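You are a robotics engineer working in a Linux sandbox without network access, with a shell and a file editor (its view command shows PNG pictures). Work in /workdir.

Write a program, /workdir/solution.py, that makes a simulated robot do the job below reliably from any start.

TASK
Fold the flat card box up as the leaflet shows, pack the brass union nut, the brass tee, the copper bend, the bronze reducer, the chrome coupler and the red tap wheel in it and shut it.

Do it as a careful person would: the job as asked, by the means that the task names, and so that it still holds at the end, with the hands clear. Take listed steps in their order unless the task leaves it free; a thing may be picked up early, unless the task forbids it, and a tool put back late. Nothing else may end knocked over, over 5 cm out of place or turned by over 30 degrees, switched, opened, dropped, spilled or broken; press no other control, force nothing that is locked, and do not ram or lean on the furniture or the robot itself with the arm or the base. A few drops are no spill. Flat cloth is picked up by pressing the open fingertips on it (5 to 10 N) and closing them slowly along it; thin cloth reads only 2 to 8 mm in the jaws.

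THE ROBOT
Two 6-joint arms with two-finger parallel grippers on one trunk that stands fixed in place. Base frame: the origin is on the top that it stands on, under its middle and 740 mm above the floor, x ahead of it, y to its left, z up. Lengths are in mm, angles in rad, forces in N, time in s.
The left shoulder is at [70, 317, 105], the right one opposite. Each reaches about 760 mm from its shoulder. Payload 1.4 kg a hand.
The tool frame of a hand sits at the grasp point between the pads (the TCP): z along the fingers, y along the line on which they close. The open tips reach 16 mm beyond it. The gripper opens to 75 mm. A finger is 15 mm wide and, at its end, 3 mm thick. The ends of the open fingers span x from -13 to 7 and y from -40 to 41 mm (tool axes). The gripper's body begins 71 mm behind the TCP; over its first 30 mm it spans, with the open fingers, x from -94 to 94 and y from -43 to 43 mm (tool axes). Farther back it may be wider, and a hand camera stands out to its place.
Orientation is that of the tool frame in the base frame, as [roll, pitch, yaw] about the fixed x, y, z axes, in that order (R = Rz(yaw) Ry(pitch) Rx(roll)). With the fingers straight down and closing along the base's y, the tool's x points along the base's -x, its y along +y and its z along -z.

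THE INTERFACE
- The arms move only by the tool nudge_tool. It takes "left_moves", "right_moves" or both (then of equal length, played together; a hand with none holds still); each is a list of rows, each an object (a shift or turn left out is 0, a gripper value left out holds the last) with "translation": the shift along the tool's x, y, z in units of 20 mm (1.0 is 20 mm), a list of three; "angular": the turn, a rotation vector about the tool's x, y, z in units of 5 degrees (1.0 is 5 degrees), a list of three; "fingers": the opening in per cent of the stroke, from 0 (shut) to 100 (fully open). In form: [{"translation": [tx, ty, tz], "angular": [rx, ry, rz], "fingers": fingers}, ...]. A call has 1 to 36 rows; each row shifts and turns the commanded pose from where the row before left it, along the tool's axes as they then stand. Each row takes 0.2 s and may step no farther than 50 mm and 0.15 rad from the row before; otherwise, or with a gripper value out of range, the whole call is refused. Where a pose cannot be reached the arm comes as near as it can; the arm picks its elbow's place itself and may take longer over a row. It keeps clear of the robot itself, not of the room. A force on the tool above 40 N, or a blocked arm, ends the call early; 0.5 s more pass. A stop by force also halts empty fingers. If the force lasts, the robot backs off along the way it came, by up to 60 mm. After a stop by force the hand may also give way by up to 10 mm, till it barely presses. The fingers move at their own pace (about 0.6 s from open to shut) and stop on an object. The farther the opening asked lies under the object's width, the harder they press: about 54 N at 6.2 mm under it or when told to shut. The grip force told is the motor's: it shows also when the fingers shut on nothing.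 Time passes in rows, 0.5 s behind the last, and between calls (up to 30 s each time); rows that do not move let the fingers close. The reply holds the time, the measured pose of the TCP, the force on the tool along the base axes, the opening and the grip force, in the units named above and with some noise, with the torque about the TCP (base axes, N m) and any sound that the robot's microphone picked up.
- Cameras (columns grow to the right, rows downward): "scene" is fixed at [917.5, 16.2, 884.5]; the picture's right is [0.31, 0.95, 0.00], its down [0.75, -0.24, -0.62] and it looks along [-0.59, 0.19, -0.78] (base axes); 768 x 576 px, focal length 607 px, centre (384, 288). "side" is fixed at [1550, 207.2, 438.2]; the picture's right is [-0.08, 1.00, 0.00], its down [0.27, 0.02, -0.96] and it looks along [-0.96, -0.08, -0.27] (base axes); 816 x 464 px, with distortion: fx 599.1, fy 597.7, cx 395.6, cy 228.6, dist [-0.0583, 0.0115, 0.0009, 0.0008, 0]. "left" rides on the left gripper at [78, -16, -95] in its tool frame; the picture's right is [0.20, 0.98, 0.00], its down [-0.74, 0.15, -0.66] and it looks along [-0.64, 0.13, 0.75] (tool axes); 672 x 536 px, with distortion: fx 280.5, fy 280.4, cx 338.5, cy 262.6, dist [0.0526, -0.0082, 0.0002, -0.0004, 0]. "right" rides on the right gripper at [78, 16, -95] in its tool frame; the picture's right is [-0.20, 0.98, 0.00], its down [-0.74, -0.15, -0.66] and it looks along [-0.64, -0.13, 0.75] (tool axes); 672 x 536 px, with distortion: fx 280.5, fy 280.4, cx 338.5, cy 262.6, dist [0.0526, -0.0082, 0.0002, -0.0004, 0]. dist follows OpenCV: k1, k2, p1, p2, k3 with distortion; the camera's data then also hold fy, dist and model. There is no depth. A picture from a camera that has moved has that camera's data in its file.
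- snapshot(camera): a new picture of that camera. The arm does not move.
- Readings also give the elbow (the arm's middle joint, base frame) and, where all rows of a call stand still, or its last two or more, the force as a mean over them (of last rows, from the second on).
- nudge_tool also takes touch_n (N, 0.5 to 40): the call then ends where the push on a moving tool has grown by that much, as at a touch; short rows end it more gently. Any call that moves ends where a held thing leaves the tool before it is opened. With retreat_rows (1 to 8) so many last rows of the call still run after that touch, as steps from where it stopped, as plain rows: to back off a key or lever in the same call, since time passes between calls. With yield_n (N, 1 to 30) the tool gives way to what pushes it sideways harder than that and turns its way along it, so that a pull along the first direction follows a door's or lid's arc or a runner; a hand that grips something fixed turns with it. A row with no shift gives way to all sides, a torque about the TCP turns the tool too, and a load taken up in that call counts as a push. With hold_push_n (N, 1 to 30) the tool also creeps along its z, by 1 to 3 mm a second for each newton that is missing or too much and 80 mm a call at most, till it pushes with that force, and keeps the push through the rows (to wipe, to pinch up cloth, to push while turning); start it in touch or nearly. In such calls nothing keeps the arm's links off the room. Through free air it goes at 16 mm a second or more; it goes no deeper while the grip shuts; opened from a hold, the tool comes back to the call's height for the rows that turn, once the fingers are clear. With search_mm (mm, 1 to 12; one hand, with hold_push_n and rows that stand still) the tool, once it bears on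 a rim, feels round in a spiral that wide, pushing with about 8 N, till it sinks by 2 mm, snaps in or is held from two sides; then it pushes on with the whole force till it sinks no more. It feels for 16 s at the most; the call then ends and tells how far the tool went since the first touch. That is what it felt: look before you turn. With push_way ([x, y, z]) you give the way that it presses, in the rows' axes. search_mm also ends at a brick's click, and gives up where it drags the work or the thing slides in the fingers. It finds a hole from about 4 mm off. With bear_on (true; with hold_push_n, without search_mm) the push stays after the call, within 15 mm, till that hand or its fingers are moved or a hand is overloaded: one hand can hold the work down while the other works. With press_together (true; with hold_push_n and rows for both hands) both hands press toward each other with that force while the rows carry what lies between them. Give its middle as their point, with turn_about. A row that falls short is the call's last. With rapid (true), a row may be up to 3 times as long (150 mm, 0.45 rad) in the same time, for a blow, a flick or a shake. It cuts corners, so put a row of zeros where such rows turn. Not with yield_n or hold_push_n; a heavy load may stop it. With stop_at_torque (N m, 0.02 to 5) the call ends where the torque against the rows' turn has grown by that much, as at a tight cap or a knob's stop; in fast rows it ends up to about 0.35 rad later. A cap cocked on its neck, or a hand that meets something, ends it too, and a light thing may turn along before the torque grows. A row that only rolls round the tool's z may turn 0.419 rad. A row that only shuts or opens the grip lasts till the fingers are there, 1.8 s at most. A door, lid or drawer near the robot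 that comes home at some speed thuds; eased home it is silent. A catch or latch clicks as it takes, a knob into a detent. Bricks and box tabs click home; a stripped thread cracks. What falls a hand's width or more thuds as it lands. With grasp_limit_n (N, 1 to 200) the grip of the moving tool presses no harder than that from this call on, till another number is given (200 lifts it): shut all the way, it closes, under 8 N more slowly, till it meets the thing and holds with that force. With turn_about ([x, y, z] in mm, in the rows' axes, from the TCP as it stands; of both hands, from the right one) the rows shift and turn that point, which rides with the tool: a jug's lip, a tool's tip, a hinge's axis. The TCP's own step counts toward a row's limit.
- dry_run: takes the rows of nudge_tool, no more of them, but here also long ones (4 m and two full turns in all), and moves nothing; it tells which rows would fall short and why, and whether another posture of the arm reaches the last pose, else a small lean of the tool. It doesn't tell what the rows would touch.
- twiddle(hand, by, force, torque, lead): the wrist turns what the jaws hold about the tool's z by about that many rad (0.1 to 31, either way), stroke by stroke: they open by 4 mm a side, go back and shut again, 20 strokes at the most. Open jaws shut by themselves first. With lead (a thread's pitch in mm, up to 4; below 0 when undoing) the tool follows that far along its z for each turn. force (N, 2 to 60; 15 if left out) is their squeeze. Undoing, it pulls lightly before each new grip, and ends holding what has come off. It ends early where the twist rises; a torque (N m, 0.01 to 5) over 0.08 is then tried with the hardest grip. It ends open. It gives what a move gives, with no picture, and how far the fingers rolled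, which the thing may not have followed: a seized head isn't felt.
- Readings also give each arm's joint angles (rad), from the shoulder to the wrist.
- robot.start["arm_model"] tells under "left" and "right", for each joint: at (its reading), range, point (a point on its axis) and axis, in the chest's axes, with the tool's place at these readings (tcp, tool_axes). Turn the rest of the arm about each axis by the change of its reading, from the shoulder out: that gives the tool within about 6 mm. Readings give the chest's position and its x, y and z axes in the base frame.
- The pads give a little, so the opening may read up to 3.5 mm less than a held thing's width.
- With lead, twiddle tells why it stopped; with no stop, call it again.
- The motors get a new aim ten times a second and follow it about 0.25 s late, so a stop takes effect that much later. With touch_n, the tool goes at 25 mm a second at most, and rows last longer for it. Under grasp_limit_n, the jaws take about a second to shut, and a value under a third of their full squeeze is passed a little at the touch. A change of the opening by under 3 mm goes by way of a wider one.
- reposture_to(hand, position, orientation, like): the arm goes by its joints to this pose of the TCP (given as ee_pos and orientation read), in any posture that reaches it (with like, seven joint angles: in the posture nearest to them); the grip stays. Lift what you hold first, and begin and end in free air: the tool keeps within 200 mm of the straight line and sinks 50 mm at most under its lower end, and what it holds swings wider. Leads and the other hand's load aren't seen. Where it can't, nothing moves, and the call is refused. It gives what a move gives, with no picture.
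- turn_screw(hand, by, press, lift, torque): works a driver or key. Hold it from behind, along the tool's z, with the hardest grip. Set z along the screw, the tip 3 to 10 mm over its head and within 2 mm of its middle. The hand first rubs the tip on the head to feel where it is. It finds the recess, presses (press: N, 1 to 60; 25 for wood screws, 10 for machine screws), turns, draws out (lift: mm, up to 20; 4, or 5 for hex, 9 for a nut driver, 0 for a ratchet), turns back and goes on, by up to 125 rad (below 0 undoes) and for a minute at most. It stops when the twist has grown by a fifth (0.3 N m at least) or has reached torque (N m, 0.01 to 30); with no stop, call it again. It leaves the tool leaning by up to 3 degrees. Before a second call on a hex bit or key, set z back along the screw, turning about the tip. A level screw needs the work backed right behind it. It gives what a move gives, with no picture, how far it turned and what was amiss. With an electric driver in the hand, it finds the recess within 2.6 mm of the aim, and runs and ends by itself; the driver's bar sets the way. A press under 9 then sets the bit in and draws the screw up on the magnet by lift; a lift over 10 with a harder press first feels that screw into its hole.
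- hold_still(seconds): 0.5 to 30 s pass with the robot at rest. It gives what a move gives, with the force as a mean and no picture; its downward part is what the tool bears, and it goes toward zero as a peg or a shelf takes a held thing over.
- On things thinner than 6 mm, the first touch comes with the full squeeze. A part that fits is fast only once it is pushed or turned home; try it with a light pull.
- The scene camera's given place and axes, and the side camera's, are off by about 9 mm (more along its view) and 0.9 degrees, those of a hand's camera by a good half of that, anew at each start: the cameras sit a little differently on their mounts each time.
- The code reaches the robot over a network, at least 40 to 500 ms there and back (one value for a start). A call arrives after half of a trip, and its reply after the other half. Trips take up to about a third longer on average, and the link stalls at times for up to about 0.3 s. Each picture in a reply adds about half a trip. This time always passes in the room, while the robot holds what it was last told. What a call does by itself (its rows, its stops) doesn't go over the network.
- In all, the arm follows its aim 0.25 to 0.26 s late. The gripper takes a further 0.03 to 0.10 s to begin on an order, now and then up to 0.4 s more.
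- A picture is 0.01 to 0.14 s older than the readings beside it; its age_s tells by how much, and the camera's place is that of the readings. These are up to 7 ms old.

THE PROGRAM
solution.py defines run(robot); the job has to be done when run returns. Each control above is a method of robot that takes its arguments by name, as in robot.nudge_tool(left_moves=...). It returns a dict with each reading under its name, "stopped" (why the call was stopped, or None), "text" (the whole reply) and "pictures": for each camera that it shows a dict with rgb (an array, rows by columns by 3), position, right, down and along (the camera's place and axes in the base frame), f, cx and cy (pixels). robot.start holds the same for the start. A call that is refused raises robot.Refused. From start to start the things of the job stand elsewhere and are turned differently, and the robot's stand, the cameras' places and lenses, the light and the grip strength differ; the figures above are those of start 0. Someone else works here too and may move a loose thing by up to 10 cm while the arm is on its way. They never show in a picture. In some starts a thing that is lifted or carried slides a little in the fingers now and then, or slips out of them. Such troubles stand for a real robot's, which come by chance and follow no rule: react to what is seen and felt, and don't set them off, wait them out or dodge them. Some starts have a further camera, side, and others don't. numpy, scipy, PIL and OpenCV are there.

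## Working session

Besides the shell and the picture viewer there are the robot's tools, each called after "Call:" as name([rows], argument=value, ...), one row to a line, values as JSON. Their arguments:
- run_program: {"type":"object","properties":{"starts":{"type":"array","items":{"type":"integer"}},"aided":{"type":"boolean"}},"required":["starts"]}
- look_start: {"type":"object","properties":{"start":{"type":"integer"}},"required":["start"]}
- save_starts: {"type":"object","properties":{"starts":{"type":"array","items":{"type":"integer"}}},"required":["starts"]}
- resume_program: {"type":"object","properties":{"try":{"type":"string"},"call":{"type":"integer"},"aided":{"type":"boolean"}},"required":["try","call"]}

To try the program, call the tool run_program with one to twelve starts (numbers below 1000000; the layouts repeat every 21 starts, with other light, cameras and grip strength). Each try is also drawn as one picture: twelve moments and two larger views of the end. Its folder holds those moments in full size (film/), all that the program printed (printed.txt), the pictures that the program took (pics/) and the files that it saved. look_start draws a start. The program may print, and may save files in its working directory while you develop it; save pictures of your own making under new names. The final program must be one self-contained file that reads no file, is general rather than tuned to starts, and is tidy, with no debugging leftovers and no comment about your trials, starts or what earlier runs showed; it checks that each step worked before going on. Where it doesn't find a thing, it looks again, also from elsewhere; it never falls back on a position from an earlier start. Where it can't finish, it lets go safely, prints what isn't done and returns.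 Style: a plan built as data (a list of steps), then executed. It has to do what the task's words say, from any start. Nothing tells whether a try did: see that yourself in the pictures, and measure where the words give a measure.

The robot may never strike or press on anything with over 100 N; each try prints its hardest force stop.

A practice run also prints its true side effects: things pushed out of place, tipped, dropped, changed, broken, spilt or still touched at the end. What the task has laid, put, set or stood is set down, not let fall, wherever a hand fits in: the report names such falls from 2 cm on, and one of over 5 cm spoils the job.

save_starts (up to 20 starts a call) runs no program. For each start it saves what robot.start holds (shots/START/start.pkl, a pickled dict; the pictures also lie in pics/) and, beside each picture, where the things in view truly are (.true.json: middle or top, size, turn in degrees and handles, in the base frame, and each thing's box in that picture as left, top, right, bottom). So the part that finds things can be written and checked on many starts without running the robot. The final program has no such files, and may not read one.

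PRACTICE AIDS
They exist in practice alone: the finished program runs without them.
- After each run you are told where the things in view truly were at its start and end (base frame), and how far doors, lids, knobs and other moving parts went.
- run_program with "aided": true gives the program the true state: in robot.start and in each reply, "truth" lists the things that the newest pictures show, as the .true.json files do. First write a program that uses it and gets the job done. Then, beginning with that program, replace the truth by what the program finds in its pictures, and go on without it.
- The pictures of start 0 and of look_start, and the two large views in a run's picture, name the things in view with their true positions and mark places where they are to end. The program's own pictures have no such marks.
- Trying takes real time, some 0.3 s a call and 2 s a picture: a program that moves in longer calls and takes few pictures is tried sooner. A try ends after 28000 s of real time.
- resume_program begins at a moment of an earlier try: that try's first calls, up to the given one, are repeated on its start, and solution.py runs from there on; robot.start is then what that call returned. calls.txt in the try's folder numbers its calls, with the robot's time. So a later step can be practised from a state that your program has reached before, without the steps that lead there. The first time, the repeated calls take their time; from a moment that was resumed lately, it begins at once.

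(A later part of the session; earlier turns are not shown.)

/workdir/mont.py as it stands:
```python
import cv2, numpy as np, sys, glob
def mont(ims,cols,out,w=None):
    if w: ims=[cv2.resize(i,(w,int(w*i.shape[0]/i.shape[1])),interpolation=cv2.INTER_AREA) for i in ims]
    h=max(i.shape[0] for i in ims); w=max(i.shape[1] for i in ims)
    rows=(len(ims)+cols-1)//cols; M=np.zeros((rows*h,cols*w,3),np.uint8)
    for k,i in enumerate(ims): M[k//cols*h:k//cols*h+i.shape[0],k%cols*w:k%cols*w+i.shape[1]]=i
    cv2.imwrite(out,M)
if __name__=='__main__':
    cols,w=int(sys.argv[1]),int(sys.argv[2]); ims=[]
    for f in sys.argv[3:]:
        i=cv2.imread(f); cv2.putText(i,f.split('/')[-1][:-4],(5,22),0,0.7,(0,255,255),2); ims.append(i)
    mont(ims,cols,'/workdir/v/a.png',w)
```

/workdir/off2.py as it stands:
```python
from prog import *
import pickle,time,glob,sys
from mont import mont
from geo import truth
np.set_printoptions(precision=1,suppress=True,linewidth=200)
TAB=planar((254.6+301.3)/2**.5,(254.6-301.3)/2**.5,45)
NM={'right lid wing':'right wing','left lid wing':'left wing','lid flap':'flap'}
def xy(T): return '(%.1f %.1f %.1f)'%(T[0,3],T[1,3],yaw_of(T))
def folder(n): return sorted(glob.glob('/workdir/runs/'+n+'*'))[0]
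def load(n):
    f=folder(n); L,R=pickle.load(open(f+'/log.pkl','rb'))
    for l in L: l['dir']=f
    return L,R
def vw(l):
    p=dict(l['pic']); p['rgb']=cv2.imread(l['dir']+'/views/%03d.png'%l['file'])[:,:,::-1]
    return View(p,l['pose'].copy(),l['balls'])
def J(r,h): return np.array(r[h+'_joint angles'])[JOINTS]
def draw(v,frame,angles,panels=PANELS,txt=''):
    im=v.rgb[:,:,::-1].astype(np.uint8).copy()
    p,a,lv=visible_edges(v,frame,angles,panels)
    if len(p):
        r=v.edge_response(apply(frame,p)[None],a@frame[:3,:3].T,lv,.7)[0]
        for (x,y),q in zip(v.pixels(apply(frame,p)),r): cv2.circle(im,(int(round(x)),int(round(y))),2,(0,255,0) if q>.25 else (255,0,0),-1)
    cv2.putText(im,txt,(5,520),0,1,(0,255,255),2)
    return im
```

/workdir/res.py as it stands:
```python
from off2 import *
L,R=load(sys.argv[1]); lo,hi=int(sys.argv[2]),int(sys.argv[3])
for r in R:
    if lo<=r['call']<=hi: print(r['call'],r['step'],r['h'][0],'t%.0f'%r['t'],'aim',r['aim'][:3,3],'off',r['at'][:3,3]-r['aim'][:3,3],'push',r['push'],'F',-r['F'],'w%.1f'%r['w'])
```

```bash
cd /workdir; cat runs/064*/printed.txt; python3 res.py 064 243 275
```

```text
STEP 13 fold the inner wall down call 243 t 447 real 0
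STEP 14 press its tabs into the slots call 260 t 485 real 61
  !! 264 heard: click, click
   view 0 r true (-51.7 23.4 -1.0) lbe
     find_box (-49.7 25.1 -0.7) q0.37 0.1s
     find_angle front wall 90 q0.35 0.2s
  CHECK True fw 90/None
STEP 15 raise the back wall and the lid call 275 t 515 real 114
   view 1 l true (-51.7 22.0 -1.0) wt=
   view 2 r true (-51.7 22.0 -1.0) wt=
     find_box (-46.7 24.6 0.6) q0.25 0.1s
     find_box (-47.9 25.0 0.1) q0.25 0.3s
     find_box (-46.7 24.6 0.6) q0.00 0.0s
     find_box (-46.7 24.6 0.6) q0.00 0.0s
   view 3 l true (-66.5 52.4 -0.0) iw=
   view 4 r true (-66.5 52.4 -0.0) iw=
     find_box (-65.6 53.2 0.4) q0.29 0.1s
     find_box (-62.9 53.9 1.0) q0.29 0.6s
   view 5 l true (-65.8 53.1 -1.0) iw=
     find_box (-66.9 54.7 -2.6) q0.27 0.0s
     find_box (-65.1 9.6 1.5) q0.27 0.2s
     find_angle back wall 52 q0.30 0.2s
  CHECK True bw 52/None
STEP 16 fold in the right wing call 293 t 550 real 187
Traceback (most recent call last):
  File "<string>", line 7, in <lambda>
  File "/workdir/prog.py", line 1328, in crease_wing
    roll_tab(rig, side + " wing", edgewise((108 * s, 205), -90 - 40 * s, s), 10 if s > 0 else 18, 32, 140, 80)
    ~~~~~~~~^^^^^^^^^^^^^^^^^^^^^^^^^^^^^^^^^^^^^^^^^^^^^^^^^^^^^^^^^^^^^^^^^^^^^^^^^^^^^^^^^^^^^^^^^^^^^^^^^^
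  File "/workdir/prog.py", line 1317, in roll_tab
    raise Failed(f"the {name} is not between the jaws")
prog.Failed: the right wing is not between the jaws
244 13 r t450 aim [ -10.  -149.7  116.8] off [ 0.5 -0.8 -0.5] push [0. 0. 0.] F [ 4.2 -1.3  2.1] w44.0
245 13 r t451 aim [ -10.  -149.7   66.8] off [ 2.  -1.2 -1.5] push [0. 0. 0.] F [ 5.9 -3.1  1.7] w44.0
246 13 r t457 aim [-10.  -49.2  39.5] off [-0.9 -0.9 -1. ] push [ -0.   1. -11.] F [ -2.1   2.5 -11.9] w44.0
247 13 r t459 aim [-10.  -49.7  47.7] off [-1.2 -0.1 -2.3] push [-0.  1. -2.] F [ 1.8 -0.8  0.6] w44.0
249 13 r t463 aim [-10.  -49.4  40.6] off [-0.2  1.1 -6.4] push [ -0.   1. -10.] F [-1.9  3.  -9. ] w44.0
250 13 r t464 aim [-10.  -52.3  35.9] off [-0.9  1.8 -4.6] push [ -0.   1. -18.] F [ -2.4   0.6 -19.2] w40.6
252 13 r t470 aim [-10.  -49.7  47.7] off [-1.4 -0.7 -3.5] push [-0.  1. -2.] F [ 3.4 -1.1 -0.2] w44.4
254 13 r t473 aim [-10.  -49.4  40.6] off [ -0.1   0.  -13.1] push [ -0.   1. -10.] F [-3.1  1.9 -4.9] w44.4
255 13 r t475 aim [-10.  -52.3  35.9] off [ -0.9  -4.  -37.3] push [ -0.   1. -21.] F [ 0.4 -0.8 -5.6] w26.0
257 13 r t480 aim [-10.  -58.1  11.3] off [ -1.    2.6 -13.1] push [ -0.   1. -10.] F [-2.5  0.4 -9.4] w25.2
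258 13 r t481 aim [-10.  -56.1   6. ] off [-0.1  4.5 -3.2] push [-0.  1. -5.] F [-1.2  0.8 -6.2] w31.5
259 13 r t483 aim [-10.  -62.7   5.7] off [-0.6  0.3 -3.5] push [-0.  1. -8.] F [ 2.9 -1.2 -6.3] w11.7
261 14 r t486 aim [-10.  -62.7   5.7] off [ 0.5  0.5 -4.5] push [-0.  1. -8.] F [ 2.4 -0.4 -5.3] w17.7
262 14 r t488 aim [-10.  -65.2  22. ] off [0.4 6.1 0.6] push [-0.  1.  0.] F [-0.8  0.2  0.6] w17.7
263 14 r t489 aim [-10.  -65.2  22. ] off [0.7 3.  1.8] push [-0.  1.  0.] F [ 0.5  1.3 -0.7] w9.2
264 14 r t491 aim [-10.  -65.7  17. ] off [  1.8   3.2 -17.4] push [ -0.   1. -26.] F [  1.1  -0.6 -18.7] w9.4
266 14 r t495 aim [-10.  -65.7  12. ] off [  1.4   2.2 -10.4] push [ -0.   1. -12.] F [ -0.1  -0.2 -11.3] w10.2
267 14 r t497 aim [-10.  -65.7   9. ] off [ 0.9  2.7 -5.5] push [-0.  1.  0.] F [-3.2  0.4 -2.9] w10.2
268 14 r t498 aim [-10.  -65.7   9. ] off [ 1.1  1.  -5.5] push [-0.  1.  0.] F [-1.2  1.1 -2.4] w30.1
269 14 r t500 aim [-10.  -65.2  68. ] off [-1.9  2.6  0.3] push [-0.  1.  0.] F [1.1 0.1 1.7] w30.3
270 14 r t503 aim [-10.  -61.4  68. ] off [ 0.3 -1.3 -2.1] push [0. 0. 0.] F [-2.5  0.5 -1.1] w30.3
271 14 r t506 aim [-10.  -61.4  48. ] off [-1.5  1.4 -3.8] push [  0.   0. -20.] F [  1.2  -0.  -20.1] w30.1
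273 14 r t510 aim [-10.  -61.4  68. ] off [-0.7  1.4 -1. ] push [0. 0. 0.] F [-1.5  0.9  1.9] w30.3
274 14 r t515 aim [-159.9  -90.    85. ] off [ 1.6 -0.7  2.3] push [0. 0. 0.] F [-1.   0.9 -0.6] w30.3
```

```bash
cd /workdir; cat src/c_sight.py; cat show.py showt.py off2.py
```

```text
# ---------------------------------------------------------------- seeing the box

class View:
    """A picture, the pose of its camera, and balls that cover the robot at that moment."""

    def __init__(self, picture, camera, balls):
        self.pose, self.balls = camera, balls
        self.rgb = np.asarray(picture["rgb"], np.float32)
        self.focal = np.array([picture["f"], picture.get("fy", picture["f"])])
        self.centre = np.array([picture["cx"], picture["cy"]])
        self.lens = picture.get("dist", np.zeros(5))
        self.cardness = np.log(np.maximum(self.rgb @ np.float32([0.5, 0.5, -0.5]), 0) + 20)
        self.warmth = cv2.GaussianBlur(np.log((self.rgb[..., 0] + 8) / (self.rgb[..., 2] + 8)), (0, 0), 1)
        self.slopes = {}

    def pixels(self, points, camera=None):
        camera = self.pose if camera is None else camera
        c = (points - camera[:3, 3]) @ camera[:3, :3]
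        depth = np.maximum(c[..., 2], 1e-3)
        x, y = c[..., 0] / depth, c[..., 1] / depth
        k1, k2, p1, p2, k3 = self.lens
        r = np.minimum(x * x + y * y, 3)
        bent = [x * k + 2 * p1 * x * y + p2 * (r + 2 * x * x), y * k + 2 * p2 * x * y + p1 * (r + 2 * y * y)]
        return np.stack(bent, -1) * self.focal + self.centre

    def shows(self, points):
        pixels = self.pixels(points)
        framed = ((pixels > 3) & (pixels < np.array(self.rgb.shape[1::-1]) - 4)).all(-1)
        rays, centres = points - self.pose[:3, 3], self.balls[:, :3] - self.pose[:3, 3]
        length = norm(rays, axis=-1, keepdims=True)
        onward = (rays / length) @ centres.T
        nearest = np.clip(onward, 0, length)
        miss = (centres ** 2).sum(1) - 2 * nearest * onward + nearest ** 2
        return framed & (miss > self.balls[:, 3] ** 2).all(-1)

    def slope(self, blur):
        """The gradient of cardness, scaled so that a step reads alike at every blur."""
        if blur not in self.slopes:
            smooth = cv2.GaussianBlur(self.cardness, (0, 0), blur)
            self.slopes[blur] = np.dstack(np.gradient(smooth)[::-1]) * np.float32(2.5 * math.hypot(blur, 1))
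        return self.slopes[blur]

    def edge_response(self, points, along, level, tolerance):
        """From -1 to 1: how well the picture shows an edge within so many mm of each point."""
        scale = self.focal[0] / np.median(norm(points[0] - self.pose[:3, 3], axis=-1))
        at = self.pixels(points)
        way = unit(self.pixels(points + along) - at)
        g = sample(self.slope(2 ** max(round(math.log2(tolerance * scale)), 0)), at)
        inward = g[..., 0] * way[..., 1] - g[..., 1] * way[..., 0]
        return (np.where(level, inward, abs(inward)) - abs((g * way).sum(-1))) / (norm(g, axis=-1) + 0.2)


def sample(image, pixels):
    return cv2.remap(image, pixels.astype(np.float32), None, cv2.INTER_LINEAR)


def grid(*axes):
    return np.stack(np.meshgrid(*axes, indexing="ij"), -1).reshape(-1, len(axes))


def placed(points, moves):
    """The points once for each move (x, y, yaw)."""
    c, s = cos(moves[:, 2:]), sin(moves[:, 2:])
    x, y, z = points.T
    return np.stack([c * x - s * y + moves[:, :1], s * x + c * y + moves[:, 1:2], z + 0 * c], -1)


def find_box(views, frame, angles, reach, twist, panels=PANELS, finest=0.4):
    """The box frame near the given one that fits the views best, and how well it fits (0 to 1)."""
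    step, quality = max(reach / 8, 2.0), 0
    while step >= finest:
        turns = max(math.ceil(twist / step * 3), 1)
        shifts = np.arange(-reach, reach + 0.01, step)
        moves = grid(shifts, shifts, np.linspace(-twist, twist, 2 * turns + 1))
        score, count = np.zeros(len(moves)), 0
        for view in views:
            points, along, level = visible_edges(view, frame, angles, panels)
            if len(points) < 20:
                continue
            every = slice(None, None, max(int(step / 3), 1))
            points, along, level = points[every], along[every], level[every]
            count += len(points)
            for i in range(0, len(moves), 2000):
                part = moves[i:i + 2000]
                score[i:i + 2000] += view.edge_response(
                    apply(frame, placed(points, part)), placed(along, part * [0, 0, 1]) @ frame[:3, :3].T,
                    level, step * 0.6).sum(1)
        if not count:
            return frame, 0
        frame, quality = frame @ planar(*moves[score.argmax()]), score.max() / count
        reach, twist, step = step * 1.5, step / 2, step / 2
    return frame, quality


def search_box(view, centre, angles):
    """As find_box, for a box that may be turned any way and lie far from that point."""
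    guesses = [find_box([view], planar(*centre[:2], yaw), angles, 150, 15, finest=8) for yaw in range(0, 360, 30)]
    guesses.sort(key=lambda guess: -guess[1])
    return max((find_box([view], frame, angles, 16, 4) for frame, _ in guesses[:3]), key=lambda guess: guess[1])


def find_angle(views, frame, angles, name, low, high):
    """The angle of a crease that fits the views best, and how well it fits (0 to 1)."""
    trials, scores, counts = np.arange(low, high + 0.1, 2.0), [], []
    for angle in trials:
        response = []
        for view in views:
            points, along, level = visible_edges(view, frame, {**angles, name: angle}, carried_by(name))
            if len(points):
                near = apply(frame, points + 1.2 * np.vstack([np.eye(3), -np.eye(3)])[:, None])
                response += [*view.edge_response(near, along @ frame[:3, :3].T, level, 0.7).max(0)]
        scores.append(np.sum(response))
        counts.append(len(response))
    scores, counts = np.array(scores), np.array(counts)
    usual = np.median(scores / np.maximum(counts, 1))
    best = np.argmax((scores - usual * counts) / np.sqrt(counts + 10))
    return trials[best], scores[best] / (counts[best] + 5)


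def rough_camera(view, frame):
    """Where the camera stood, seen from the flat blank, by ever narrower rounds of random trials."""
    eye = apply(inv(frame), view.pose[:3, 3])
    points, along, level = (part[::2] for part in visible_edges(view, frame, {}))
    random, mean, spread = np.random.default_rng(0), np.zeros(6), np.diag([15, 15, 6, 2.5, 2.5, 3.0]) ** 2
    for tolerance in np.geomspace(9, 1.2, 12):
        moves = random.multivariate_normal(mean, spread, 1200)
        turns = Rotation.from_rotvec(moves[:, 3:], degrees=True).as_matrix().transpose(0, 2, 1)
        moved = (points - eye) @ turns + eye + moves[:, None, :3]
        score = view.edge_response(apply(frame, moved), along @ turns @ frame[:3, :3].T, level, tolerance).mean(1)
        best = moves[np.argsort(-score)[:50]]
        mean, spread = best.mean(0), np.cov(best.T) * 1.5
    return inv(frame @ shift(*mean[:3]) @ about(eye, rotation(np.radians(mean[3:])))) @ view.pose


def find_camera(view, frame):
    """As rough_camera, but to a fraction of a pixel; None if the blank does not show as it should."""
    if len(visible_edges(view, frame, {})[0]) < 80:
        return None
    camera = rough_camera(view, frame)
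    points, along, _ = visible_edges(view, view.pose @ inv(camera), {})
    brightness = cv2.GaussianBlur(view.rgb[..., :2].mean(2) + 25, (0, 0), 0.7)
    for reach in (6, 4, 3, 3):
        at = view.pixels(points, camera)
        outward = unit(view.pixels(points + along, camera) - at)[:, ::-1] * [-1, 1]
        offsets = np.arange(-reach - 1, reach + 1.1, 0.5)
        profile = sample(brightness, at[:, None] + outward[:, None] * offsets[:, None])
        fall = (profile[:, :-2] - profile[:, 2:]) / (profile.max(1, keepdims=True) + 1)
        k = fall[:, 1:-1].argmax(1) + 1
        a, b, c = (fall[np.arange(len(k)), k + i] for i in (-1, 0, 1))
        edge = at + outward * (offsets[k + 1] + np.clip((a - c) / (a - 2 * b + c - 1e-9) / 4, -0.5, 0.5))[:, None]

        def misses(x):
            return ((view.pixels(points, camera @ small_motion(x)) - edge) * outward).sum(1)[b > 0.05]

        x = least_squares(lambda x: np.r_[misses(x), x * 0.05], np.zeros(6), loss="cauchy", f_scale=reach / 6).x
        fitting = (abs(misses(x)) < 1).sum()
        camera = camera @ small_motion(x)
    return camera if fitting > max(60, 0.6 * len(points)) else None


FINGERTIPS = np.array([(6, -39.5, 0), (6, 39.5, 0)])


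def find_fingertips(arm, views):
    """The pixels of the two open fingertips, which stay dark while the card passes behind them."""
    cardness = np.max([cv2.GaussianBlur(np.exp(view.cardness), (0, 0), 0.7) for view in views], 0)
    tips = []
    for x, y in views[0].pixels(FINGERTIPS, arm.mount).astype(int):
        window = cardness[y - 40:y + 50, x - 40:x + 40]
        threshold = (np.median(window[:30]) + np.percentile(window[-15:], 10)) / 2
        _, labels, stats, _ = cv2.connectedComponentsWithStats((window < threshold).astype(np.uint8))
        finger = 1 + stats[1:, cv2.CC_STAT_AREA].argmax()
        top = stats[finger, cv2.CC_STAT_TOP]
        tips.append([x - 40 + np.nonzero(labels[top:top + 2] == finger)[1].mean(), y - 40.5 + top])
    return np.array(tips)


Sighting = namedtuple("Sighting", "hand joints view camera placement")


def fit_arms(arms, sightings, placements):
    """Both arms' errors and the blank's placements that fit the sightings best, and each sighting's miss."""
    views = {hand: [s.view for s in sightings if s.hand == hand] for hand in HANDS}
    tips = {hand: find_fingertips(arms[hand], views[hand]) for hand in HANDS}
    sightings = [s for s in sightings if s.camera is not None]

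    def unpack(x):
        errors = dict(zip(HANDS, ERROR_MEAN + x[:46].reshape(2, -1) * ERROR_SPREAD))
        return errors, [T @ planar(*move) for T, move in zip(placements, x[46:].reshape(-1, 3))]

    def misses(errors, frames):
        for s in sightings:
            arm, e = arms[s.hand], errors[s.hand]
            miss = inv(arm.tip(s.joints, e)) @ frames[s.placement] @ s.camera @ inv(arm.true_mount(e))
            yield np.r_[miss[:3, 3], np.degrees(rotation_vector(miss[:3, :3])) * 2.5]

    def residuals(x):
        errors, frames = unpack(x)
        off = [views[h][0].pixels(FINGERTIPS, arms[h].true_mount(errors[h])) - tips[h] for h in HANDS]
        return np.r_[np.ravel(list(misses(errors, frames))) / 0.7, np.ravel(off) / 1.5, x[:46], x[46:] / 100]

    errors, frames = unpack(least_squares(residuals, np.zeros(46 + 3 * len(placements)), method="lm", ftol=1e-3).x)
    return errors, frames, [norm(miss) for miss in misses(errors, frames)]


def find_table(views, centre, foot):
    """The table frame, from the line ahead where the warm wood ends; its origin lies abreast of foot."""
    way, distance = 0, 200
    for ways, distances, gap in ((np.arange(-100, 101, 2.0), np.arange(-200, 160, 4.0), 9),
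                                 (np.arange(-3, 3.1, 0.2), np.arange(-12, 12.1, 0.5), 2.5)):
        lines = grid(way + ways, distance + distances)
        outward = np.c_[cos(lines[:, 0]), sin(lines[:, 0])]
        moves = np.c_[centre[:2] + lines[:, 1:] * outward, lines[:, 0]]
        spots = [placed(grid([side], np.linspace(-280, 280, 24), [0]), moves) for side in (-gap, gap)]
        score = np.zeros(len(lines))
        for view in views:
            shown = view.shows(spots[0]) & view.shows(spots[1])
            step = np.subtract(*(sample(view.warmth, view.pixels(p)) for p in spots))
            above = outward @ (view.pose[:2, 3] - centre[:2]) < lines[:, 1]
            score += (np.clip(step, -0.15, 0.15) * shown).sum(1) * above
        way, distance = lines[score.argmax()]
    if score.max() < 1:
        raise Failed("the table's edge is not to be seen")
    table = planar(*(centre + distance * compass(way))[:2], way + 90)
    return table @ shift(x=apply(inv(table), foot)[0])
from off2 import *
L,R=load(sys.argv[1]); ims=[]
for k in sys.argv[3:]:
    l=L[int(k)]; nxt=L[min(int(k)+1,len(L)-1)]
    ims.append(draw(vw(l),l['box'],l['angles'],txt=k) if sys.argv[2][0]=='d' else cv2.putText(vw(l).rgb[:,:,::-1].astype(np.uint8).copy(),k,(5,520),0,1,(0,255,255),2))
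mont(ims,int(sys.argv[2][1]),'v/a.png',int(sys.argv[2][2:]))
from off2 import *
def table_of(l):
    M=pickle.load(open(l['dir']+'/marks.pkl','rb')); return pickle.loads(M[max(M)])[0]['table']
def tr(l):
    K=l['known']; b=K['flat card box']; A=dict(l['angles'])
    A.update({NM.get(n[14:],n[14:]):t['now'] for n,t in K.items() if 'now' in t})
    return table_of(l)@inv(TAB)@planar(*b['centre'][:2],b['yaw']),A
if __name__=='__main__':
    L,R=load(sys.argv[1]); ims=[]; print(xy(inv(TAB)@table_of(L[0])))
    for k in sys.argv[3:]:
        l=L[int(k)]; B,A=tr(l)
        ims.append(draw(vw(l),B,A,txt=k))
    mont(ims,int(sys.argv[2][1]),'v/a.png',int(sys.argv[2][2:]))
from prog import *
import pickle,time,glob,sys
from mont import mont
from geo import truth
np.set_printoptions(precision=1,suppress=True,linewidth=200)
TAB=planar((254.6+301.3)/2**.5,(254.6-301.3)/2**.5,45)
NM={'right lid wing':'right wing','left lid wing':'left wing','lid flap':'flap'}
def xy(T): return '(%.1f %.1f %.1f)'%(T[0,3],T[1,3],yaw_of(T))
def folder(n): return sorted(glob.glob('/workdir/runs/'+n+'*'))[0]
def load(n):
    f=folder(n); L,R=pickle.load(open(f+'/log.pkl','rb'))
    for l in L: l['dir']=f
    return L,R
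def vw(l):
    p=dict(l['pic']); p['rgb']=cv2.imread(l['dir']+'/views/%03d.png'%l['file'])[:,:,::-1]
    return View(p,l['pose'].copy(),l['balls'])
def J(r,h): return np.array(r[h+'_joint angles'])[JOINTS]
def draw(v,frame,angles,panels=PANELS,txt=''):
    im=v.rgb[:,:,::-1].astype(np.uint8).copy()
    p,a,lv=visible_edges(v,frame,angles,panels)
    if len(p):
        r=v.edge_response(apply(frame,p)[None],a@frame[:3,:3].T,lv,.7)[0]
        for (x,y),q in zip(v.pixels(apply(frame,p)),r): cv2.circle(im,(int(round(x)),int(round(y))),2,(0,255,0) if q>.25 else (255,0,0),-1)
    cv2.putText(im,txt,(5,520),0,1,(0,255,255),2)
    return im
```

```bash
cd /workdir; python3 res.py 064 275 300; python3 showt.py 064 d3600 1 2 3 4 5
```

```text
276 15 l t518 aim [-4.2 97.  72.9] off [-1.3 -0.3  0.9] push [0. 0. 0.] F [0.6 0.4 2.2] w0.0
277 15 r t520 aim [-20.  -65.8  70. ] off [0.7 1.2 1.9] push [0. 0. 0.] F [ 2.8 -0.3  1.8] w36.2
278 15 l t522 aim [169.9 110.1 109.9] off [ 0.5  1.2 -0.5] push [0. 0. 0.] F [ 0.6 -0.5  0.4] w0.0
281 15 r t525 aim [-20.  -65.8  12. ] off [ 0.4  0.8 -1.4] push [0. 0. 0.] F [-0.   0.3 -1.2] w36.2
282 15 r t526 aim [-20.  -65.8  12. ] off [-1.3 -0.4 -2.4] push [0. 0. 0.] F [ 1.6 -1.3 -1.7] w8.8
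283 15 r t528 aim [-34.9 -33.6  12. ] off [ 1.  -0.9 -2.1] push [ 0.  0. -5.] F [-4.2  1.3 -5.2] w8.7
286 15 l t534 aim [112.9 221.7 140. ] off [-0.5  1.6 -1.5] push [0. 0. 0.] F [-2.3  0.9 -0.6] w70.2
287 15 r t536 aim [-15.  -69.   12.8] off [ 0.5 -3.5 -1.1] push [0. 0. 0.] F [ 2.1 -1.7  0.7] w8.7
288 15 l t538 aim [102.7 183.5  70.9] off [-2.6  2.2 -2.3] push [0. 0. 0.] F [-0.2 -0.2 -0.8] w70.2
289 15 r t540 aim [-15.  -65.8  12. ] off [-0.2  1.  -2.3] push [-0.   2.5 -5. ] F [-3.7  5.  -6.1] w8.7
289 15 l t540 aim [102.7 167.7  74.6] off [-0.7 -0.7  2.7] push [ 0.  -1.1  2. ] F [ 1.3 -3.4  1. ] w70.4
290 15 l t544 aim [111.9  32.4 154.4] off [ 1.6 -4.7  1.1] push [ 0.  -2.3 -0.2] F [ 0.4 -3.5  1.5] w70.4
292 15 l t550 aim [121.5 186.1 135.4] off [-0.4  1.4  0.7] push [0. 0. 0.] F [0.1 0.4 0.8] w70.2
292 15 r t550 aim [-15.  -65.8  12. ] off [-0.9  0.9 -2.5] push [ 0.  0. -5.] F [ 0.1 -0.2 -4.6] w8.7
294 16 l t552 aim [138.  168.9 142.8] off [-0.1  1.3 -0.9] push [0. 0. 0.] F [ 1.9 -1.3  1.3] w62.2
295 16 l t554 aim [107.6 150.4 110.5] off [-0.  10.1  6.8] push [0. 0. 0.] F [-5.2 -3.9 -4.1] w62.4
296 16 l t555 aim [107.6 150.4 110.5] off [-2.7 13.1  6. ] push [0. 0. 0.] F [-3.4 -7.1 -5.8] w0.0
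(-9.8 0.4 -1.2)
```

View /workdir/v/a.png

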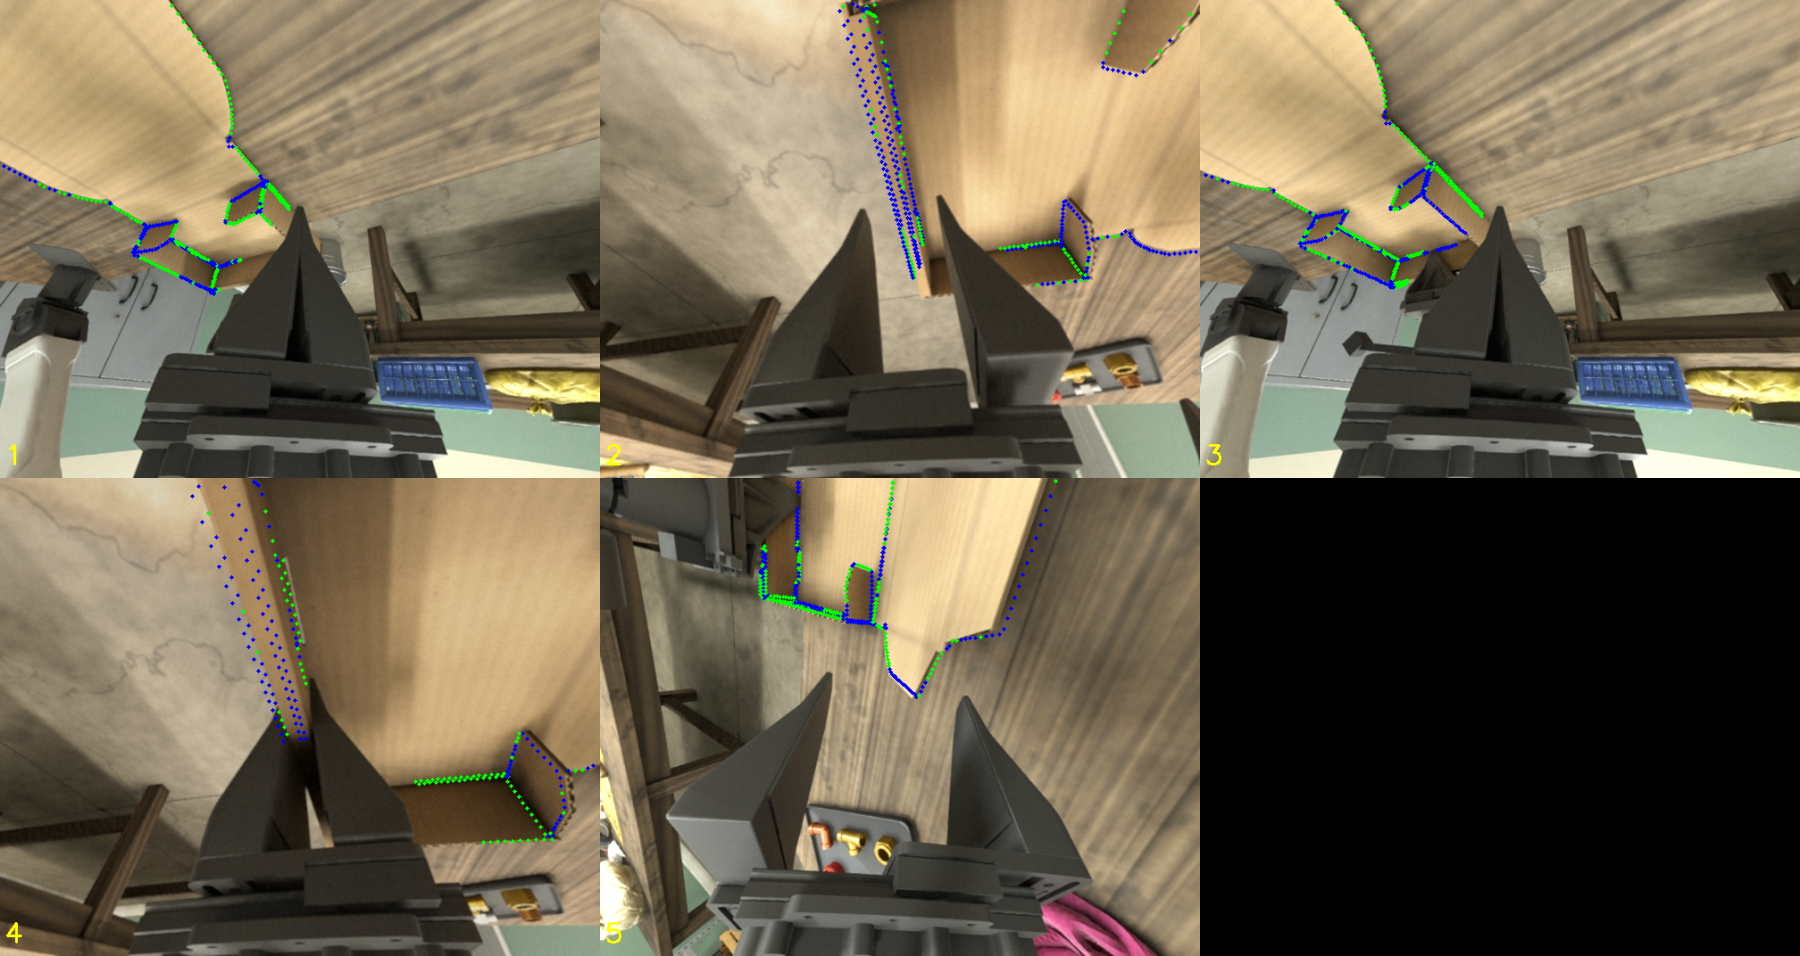

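```bash
cd /workdir; cat e3.py; cat > /tmp/a.py <<'E'
from showt import *
import os
for run in sorted(os.listdir('runs'))[44:]:
    if not os.path.exists(f'runs/{run}/log.pkl'): continue
    L,R=load(run[:3])
    for k,l in enumerate(L):
        if l['step'] and l['step']>=14: print(run[:3],k,l['step'],l['cam'],{n[14:]:(t.get('now')) for n,t in l['truth'].items() if 'box ' in n and any(w in n for w in('lid','back wall'))})
E
PYTHONPATH=. python3 /tmp/a.py
```

```text
from e1 import *
from mont import mont
import sys
arms,B0=pickle.load(open('v/arms0.pkl','rb'))
G=B0@inv(planar(254.6,144.3,40))
NM={'right lid wing':'right wing','left lid wing':'left wing','lid flap':'flap'}
def tru(l,ang):
    T={t['name']:t for t in l['truth'] or []}; now={}
    for n,t in T.items():
        if n.startswith('flat card box ') and 'now' in t: now[NM.get(n[14:],n[14:])]=t['now']
    ang.update(now); b=T.get('flat card box')
    return now,(G@planar(*b['centre'][:2],b['yaw']) if b else None),(b or {}).get('tilt')
if __name__=='__main__':
    L=pickle.load(open(f'runs/{sys.argv[1]}_start0/log.pkl','rb')); ang={'left side':80,'right side':80}; ims=[]
    rs=np.random.RandomState(0)
    for i,l in enumerate(L):
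        now,F,tilt=tru(l,ang)
        if F is None or l['cam']=='scene' or tilt: continue
        if i not in map(int,sys.argv[2].split(',')): continue
        v=mkview(l,arms); t=time.time()
        drift=inv(reading(l['r'],l['cam'])@TIP@arms[l['cam']].mount)@camera_pose(l['pic'])
        noisy={k:a+rs.uniform(-6,6)*(abs(a)>3) for k,a in ang.items()}
        f,q=find_box([v],F@planar(*rs.uniform(-12,12,2),rs.uniform(-4,4)),noisy,16,6); d=inv(F)@f
        o=[]
        for k,a in now.items():
            if abs(a)>3:
                e,qq=find_angle([v],f,noisy,k,max(a-45,-10),a+35); o.append('%s %.0f/%.0f(%.2f)'%(''.join(w[0] for w in k.split()),e,a,qq))
        print(i,l['cam'][0],'dr%.1f'%norm(drift[:3,3]),d[:2,3].round(1),'%.1f q%.2f'%(yaw_of(d),q),' '.join(o),'%.1fs'%(time.time()-t))
        ims.append(draw(v,f,ang,txt=str(i)))
    mont(ims,4,'v/a.png',500)Traceback (most recent call last):
  File "/tmp/a.py", line 1, in <module>
    from showt import *
  File "/workdir/showt.py", line 1, in <module>
    from off2 import *
  File "/workdir/off2.py", line 1, in <module>
    from prog import *
  File "/workdir/prog.py", line 14, in <module>
    import cv2
ModuleNotFoundError: No module named 'cv2'
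```

```bash
cd /workdir; echo $PYTHONPATH; cp /tmp/a.py a1.py; python3 a1.py
```

```text
049 11 14 left {'right lid wing': 0.7}
049 12 14 right {'right lid wing': 0.7}
049 13 14 left {}
049 14 14 right {}
049 15 14 left {'right lid wing': 1.5}
049 16 15 left {'right lid wing': 1.5}
049 17 15 right {'right lid wing': 1.5}
049 18 15 left {'right lid wing': 78.2}
049 19 16 left {'lid flap': 0.1}
049 20 16 right {'lid flap': 0.1}
049 21 16 left {'left lid wing': 79.7}
049 22 17 left {'lid flap': 0.1, 'lid': -0.8}
049 23 17 right {'lid flap': 0.1, 'lid': -0.8}
051 3 14 left {'right lid wing': 0.3}
051 4 14 right {'right lid wing': 0.3}
051 5 14 left {}
051 6 14 right {}
051 7 14 left {'right lid wing': 1.5, 'lid flap': 0.0}
051 8 15 left {'right lid wing': 79.3, 'lid flap': 0.0}
051 9 16 left {'lid flap': 0.0, 'left lid wing': 0.2}
051 10 16 right {'lid flap': 0.0, 'left lid wing': 0.2}
051 11 16 left {'left lid wing': 80.4, 'lid flap': 0.0}
051 12 17 left {'lid flap': 0.0, 'right lid wing': 79.2}
051 13 17 right {'lid flap': 0.0, 'right lid wing': 79.2}
051 14 17 left {'lid flap': 53.7, 'right lid wing': 79.0}
051 15 18 left {'right lid wing': 95.5, 'lid flap': 53.5}
051 16 19 left {'left lid wing': 95.7, 'lid flap': 53.5}
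051 17 20 left {'lid flap': 53.3, 'right lid wing': 95.5}
051 18 21 left {'lid flap': 59.2, 'lid': 16.4}
051 19 21 right {'lid flap': 59.2, 'lid': 16.4}
051 20 21 left {'lid flap': 59.1, 'lid': 16.5}
051 21 21 right {'lid flap': 59.1, 'lid': 16.5}
051 22 21 left {'lid flap': 59.1, 'lid': 16.5}
051 23 21 right {'lid flap': 59.1, 'lid': 16.5}
051 24 21 left {'lid flap': 28.0, 'lid': 60.8, 'left lid wing': 95.4}
051 25 21 left {'lid flap': 28.0}
051 26 21 scene {'lid flap': 28.0}
053 6 14 left {}
053 7 14 right {}
061 0 14 right {'back wall': -0.0, 'lid': 0.4, 'right lid wing': 0.2, 'left lid wing': 0.1}
064 0 14 right {'back wall': -0.1, 'lid': 1.2, 'left lid wing': 0.1, 'right lid wing': 0.0}
064 1 15 left {}
064 2 15 right {}
064 3 15 left {}
064 4 15 right {}
064 5 15 left {'right lid wing': 1.5, 'lid flap': 0.0}
```

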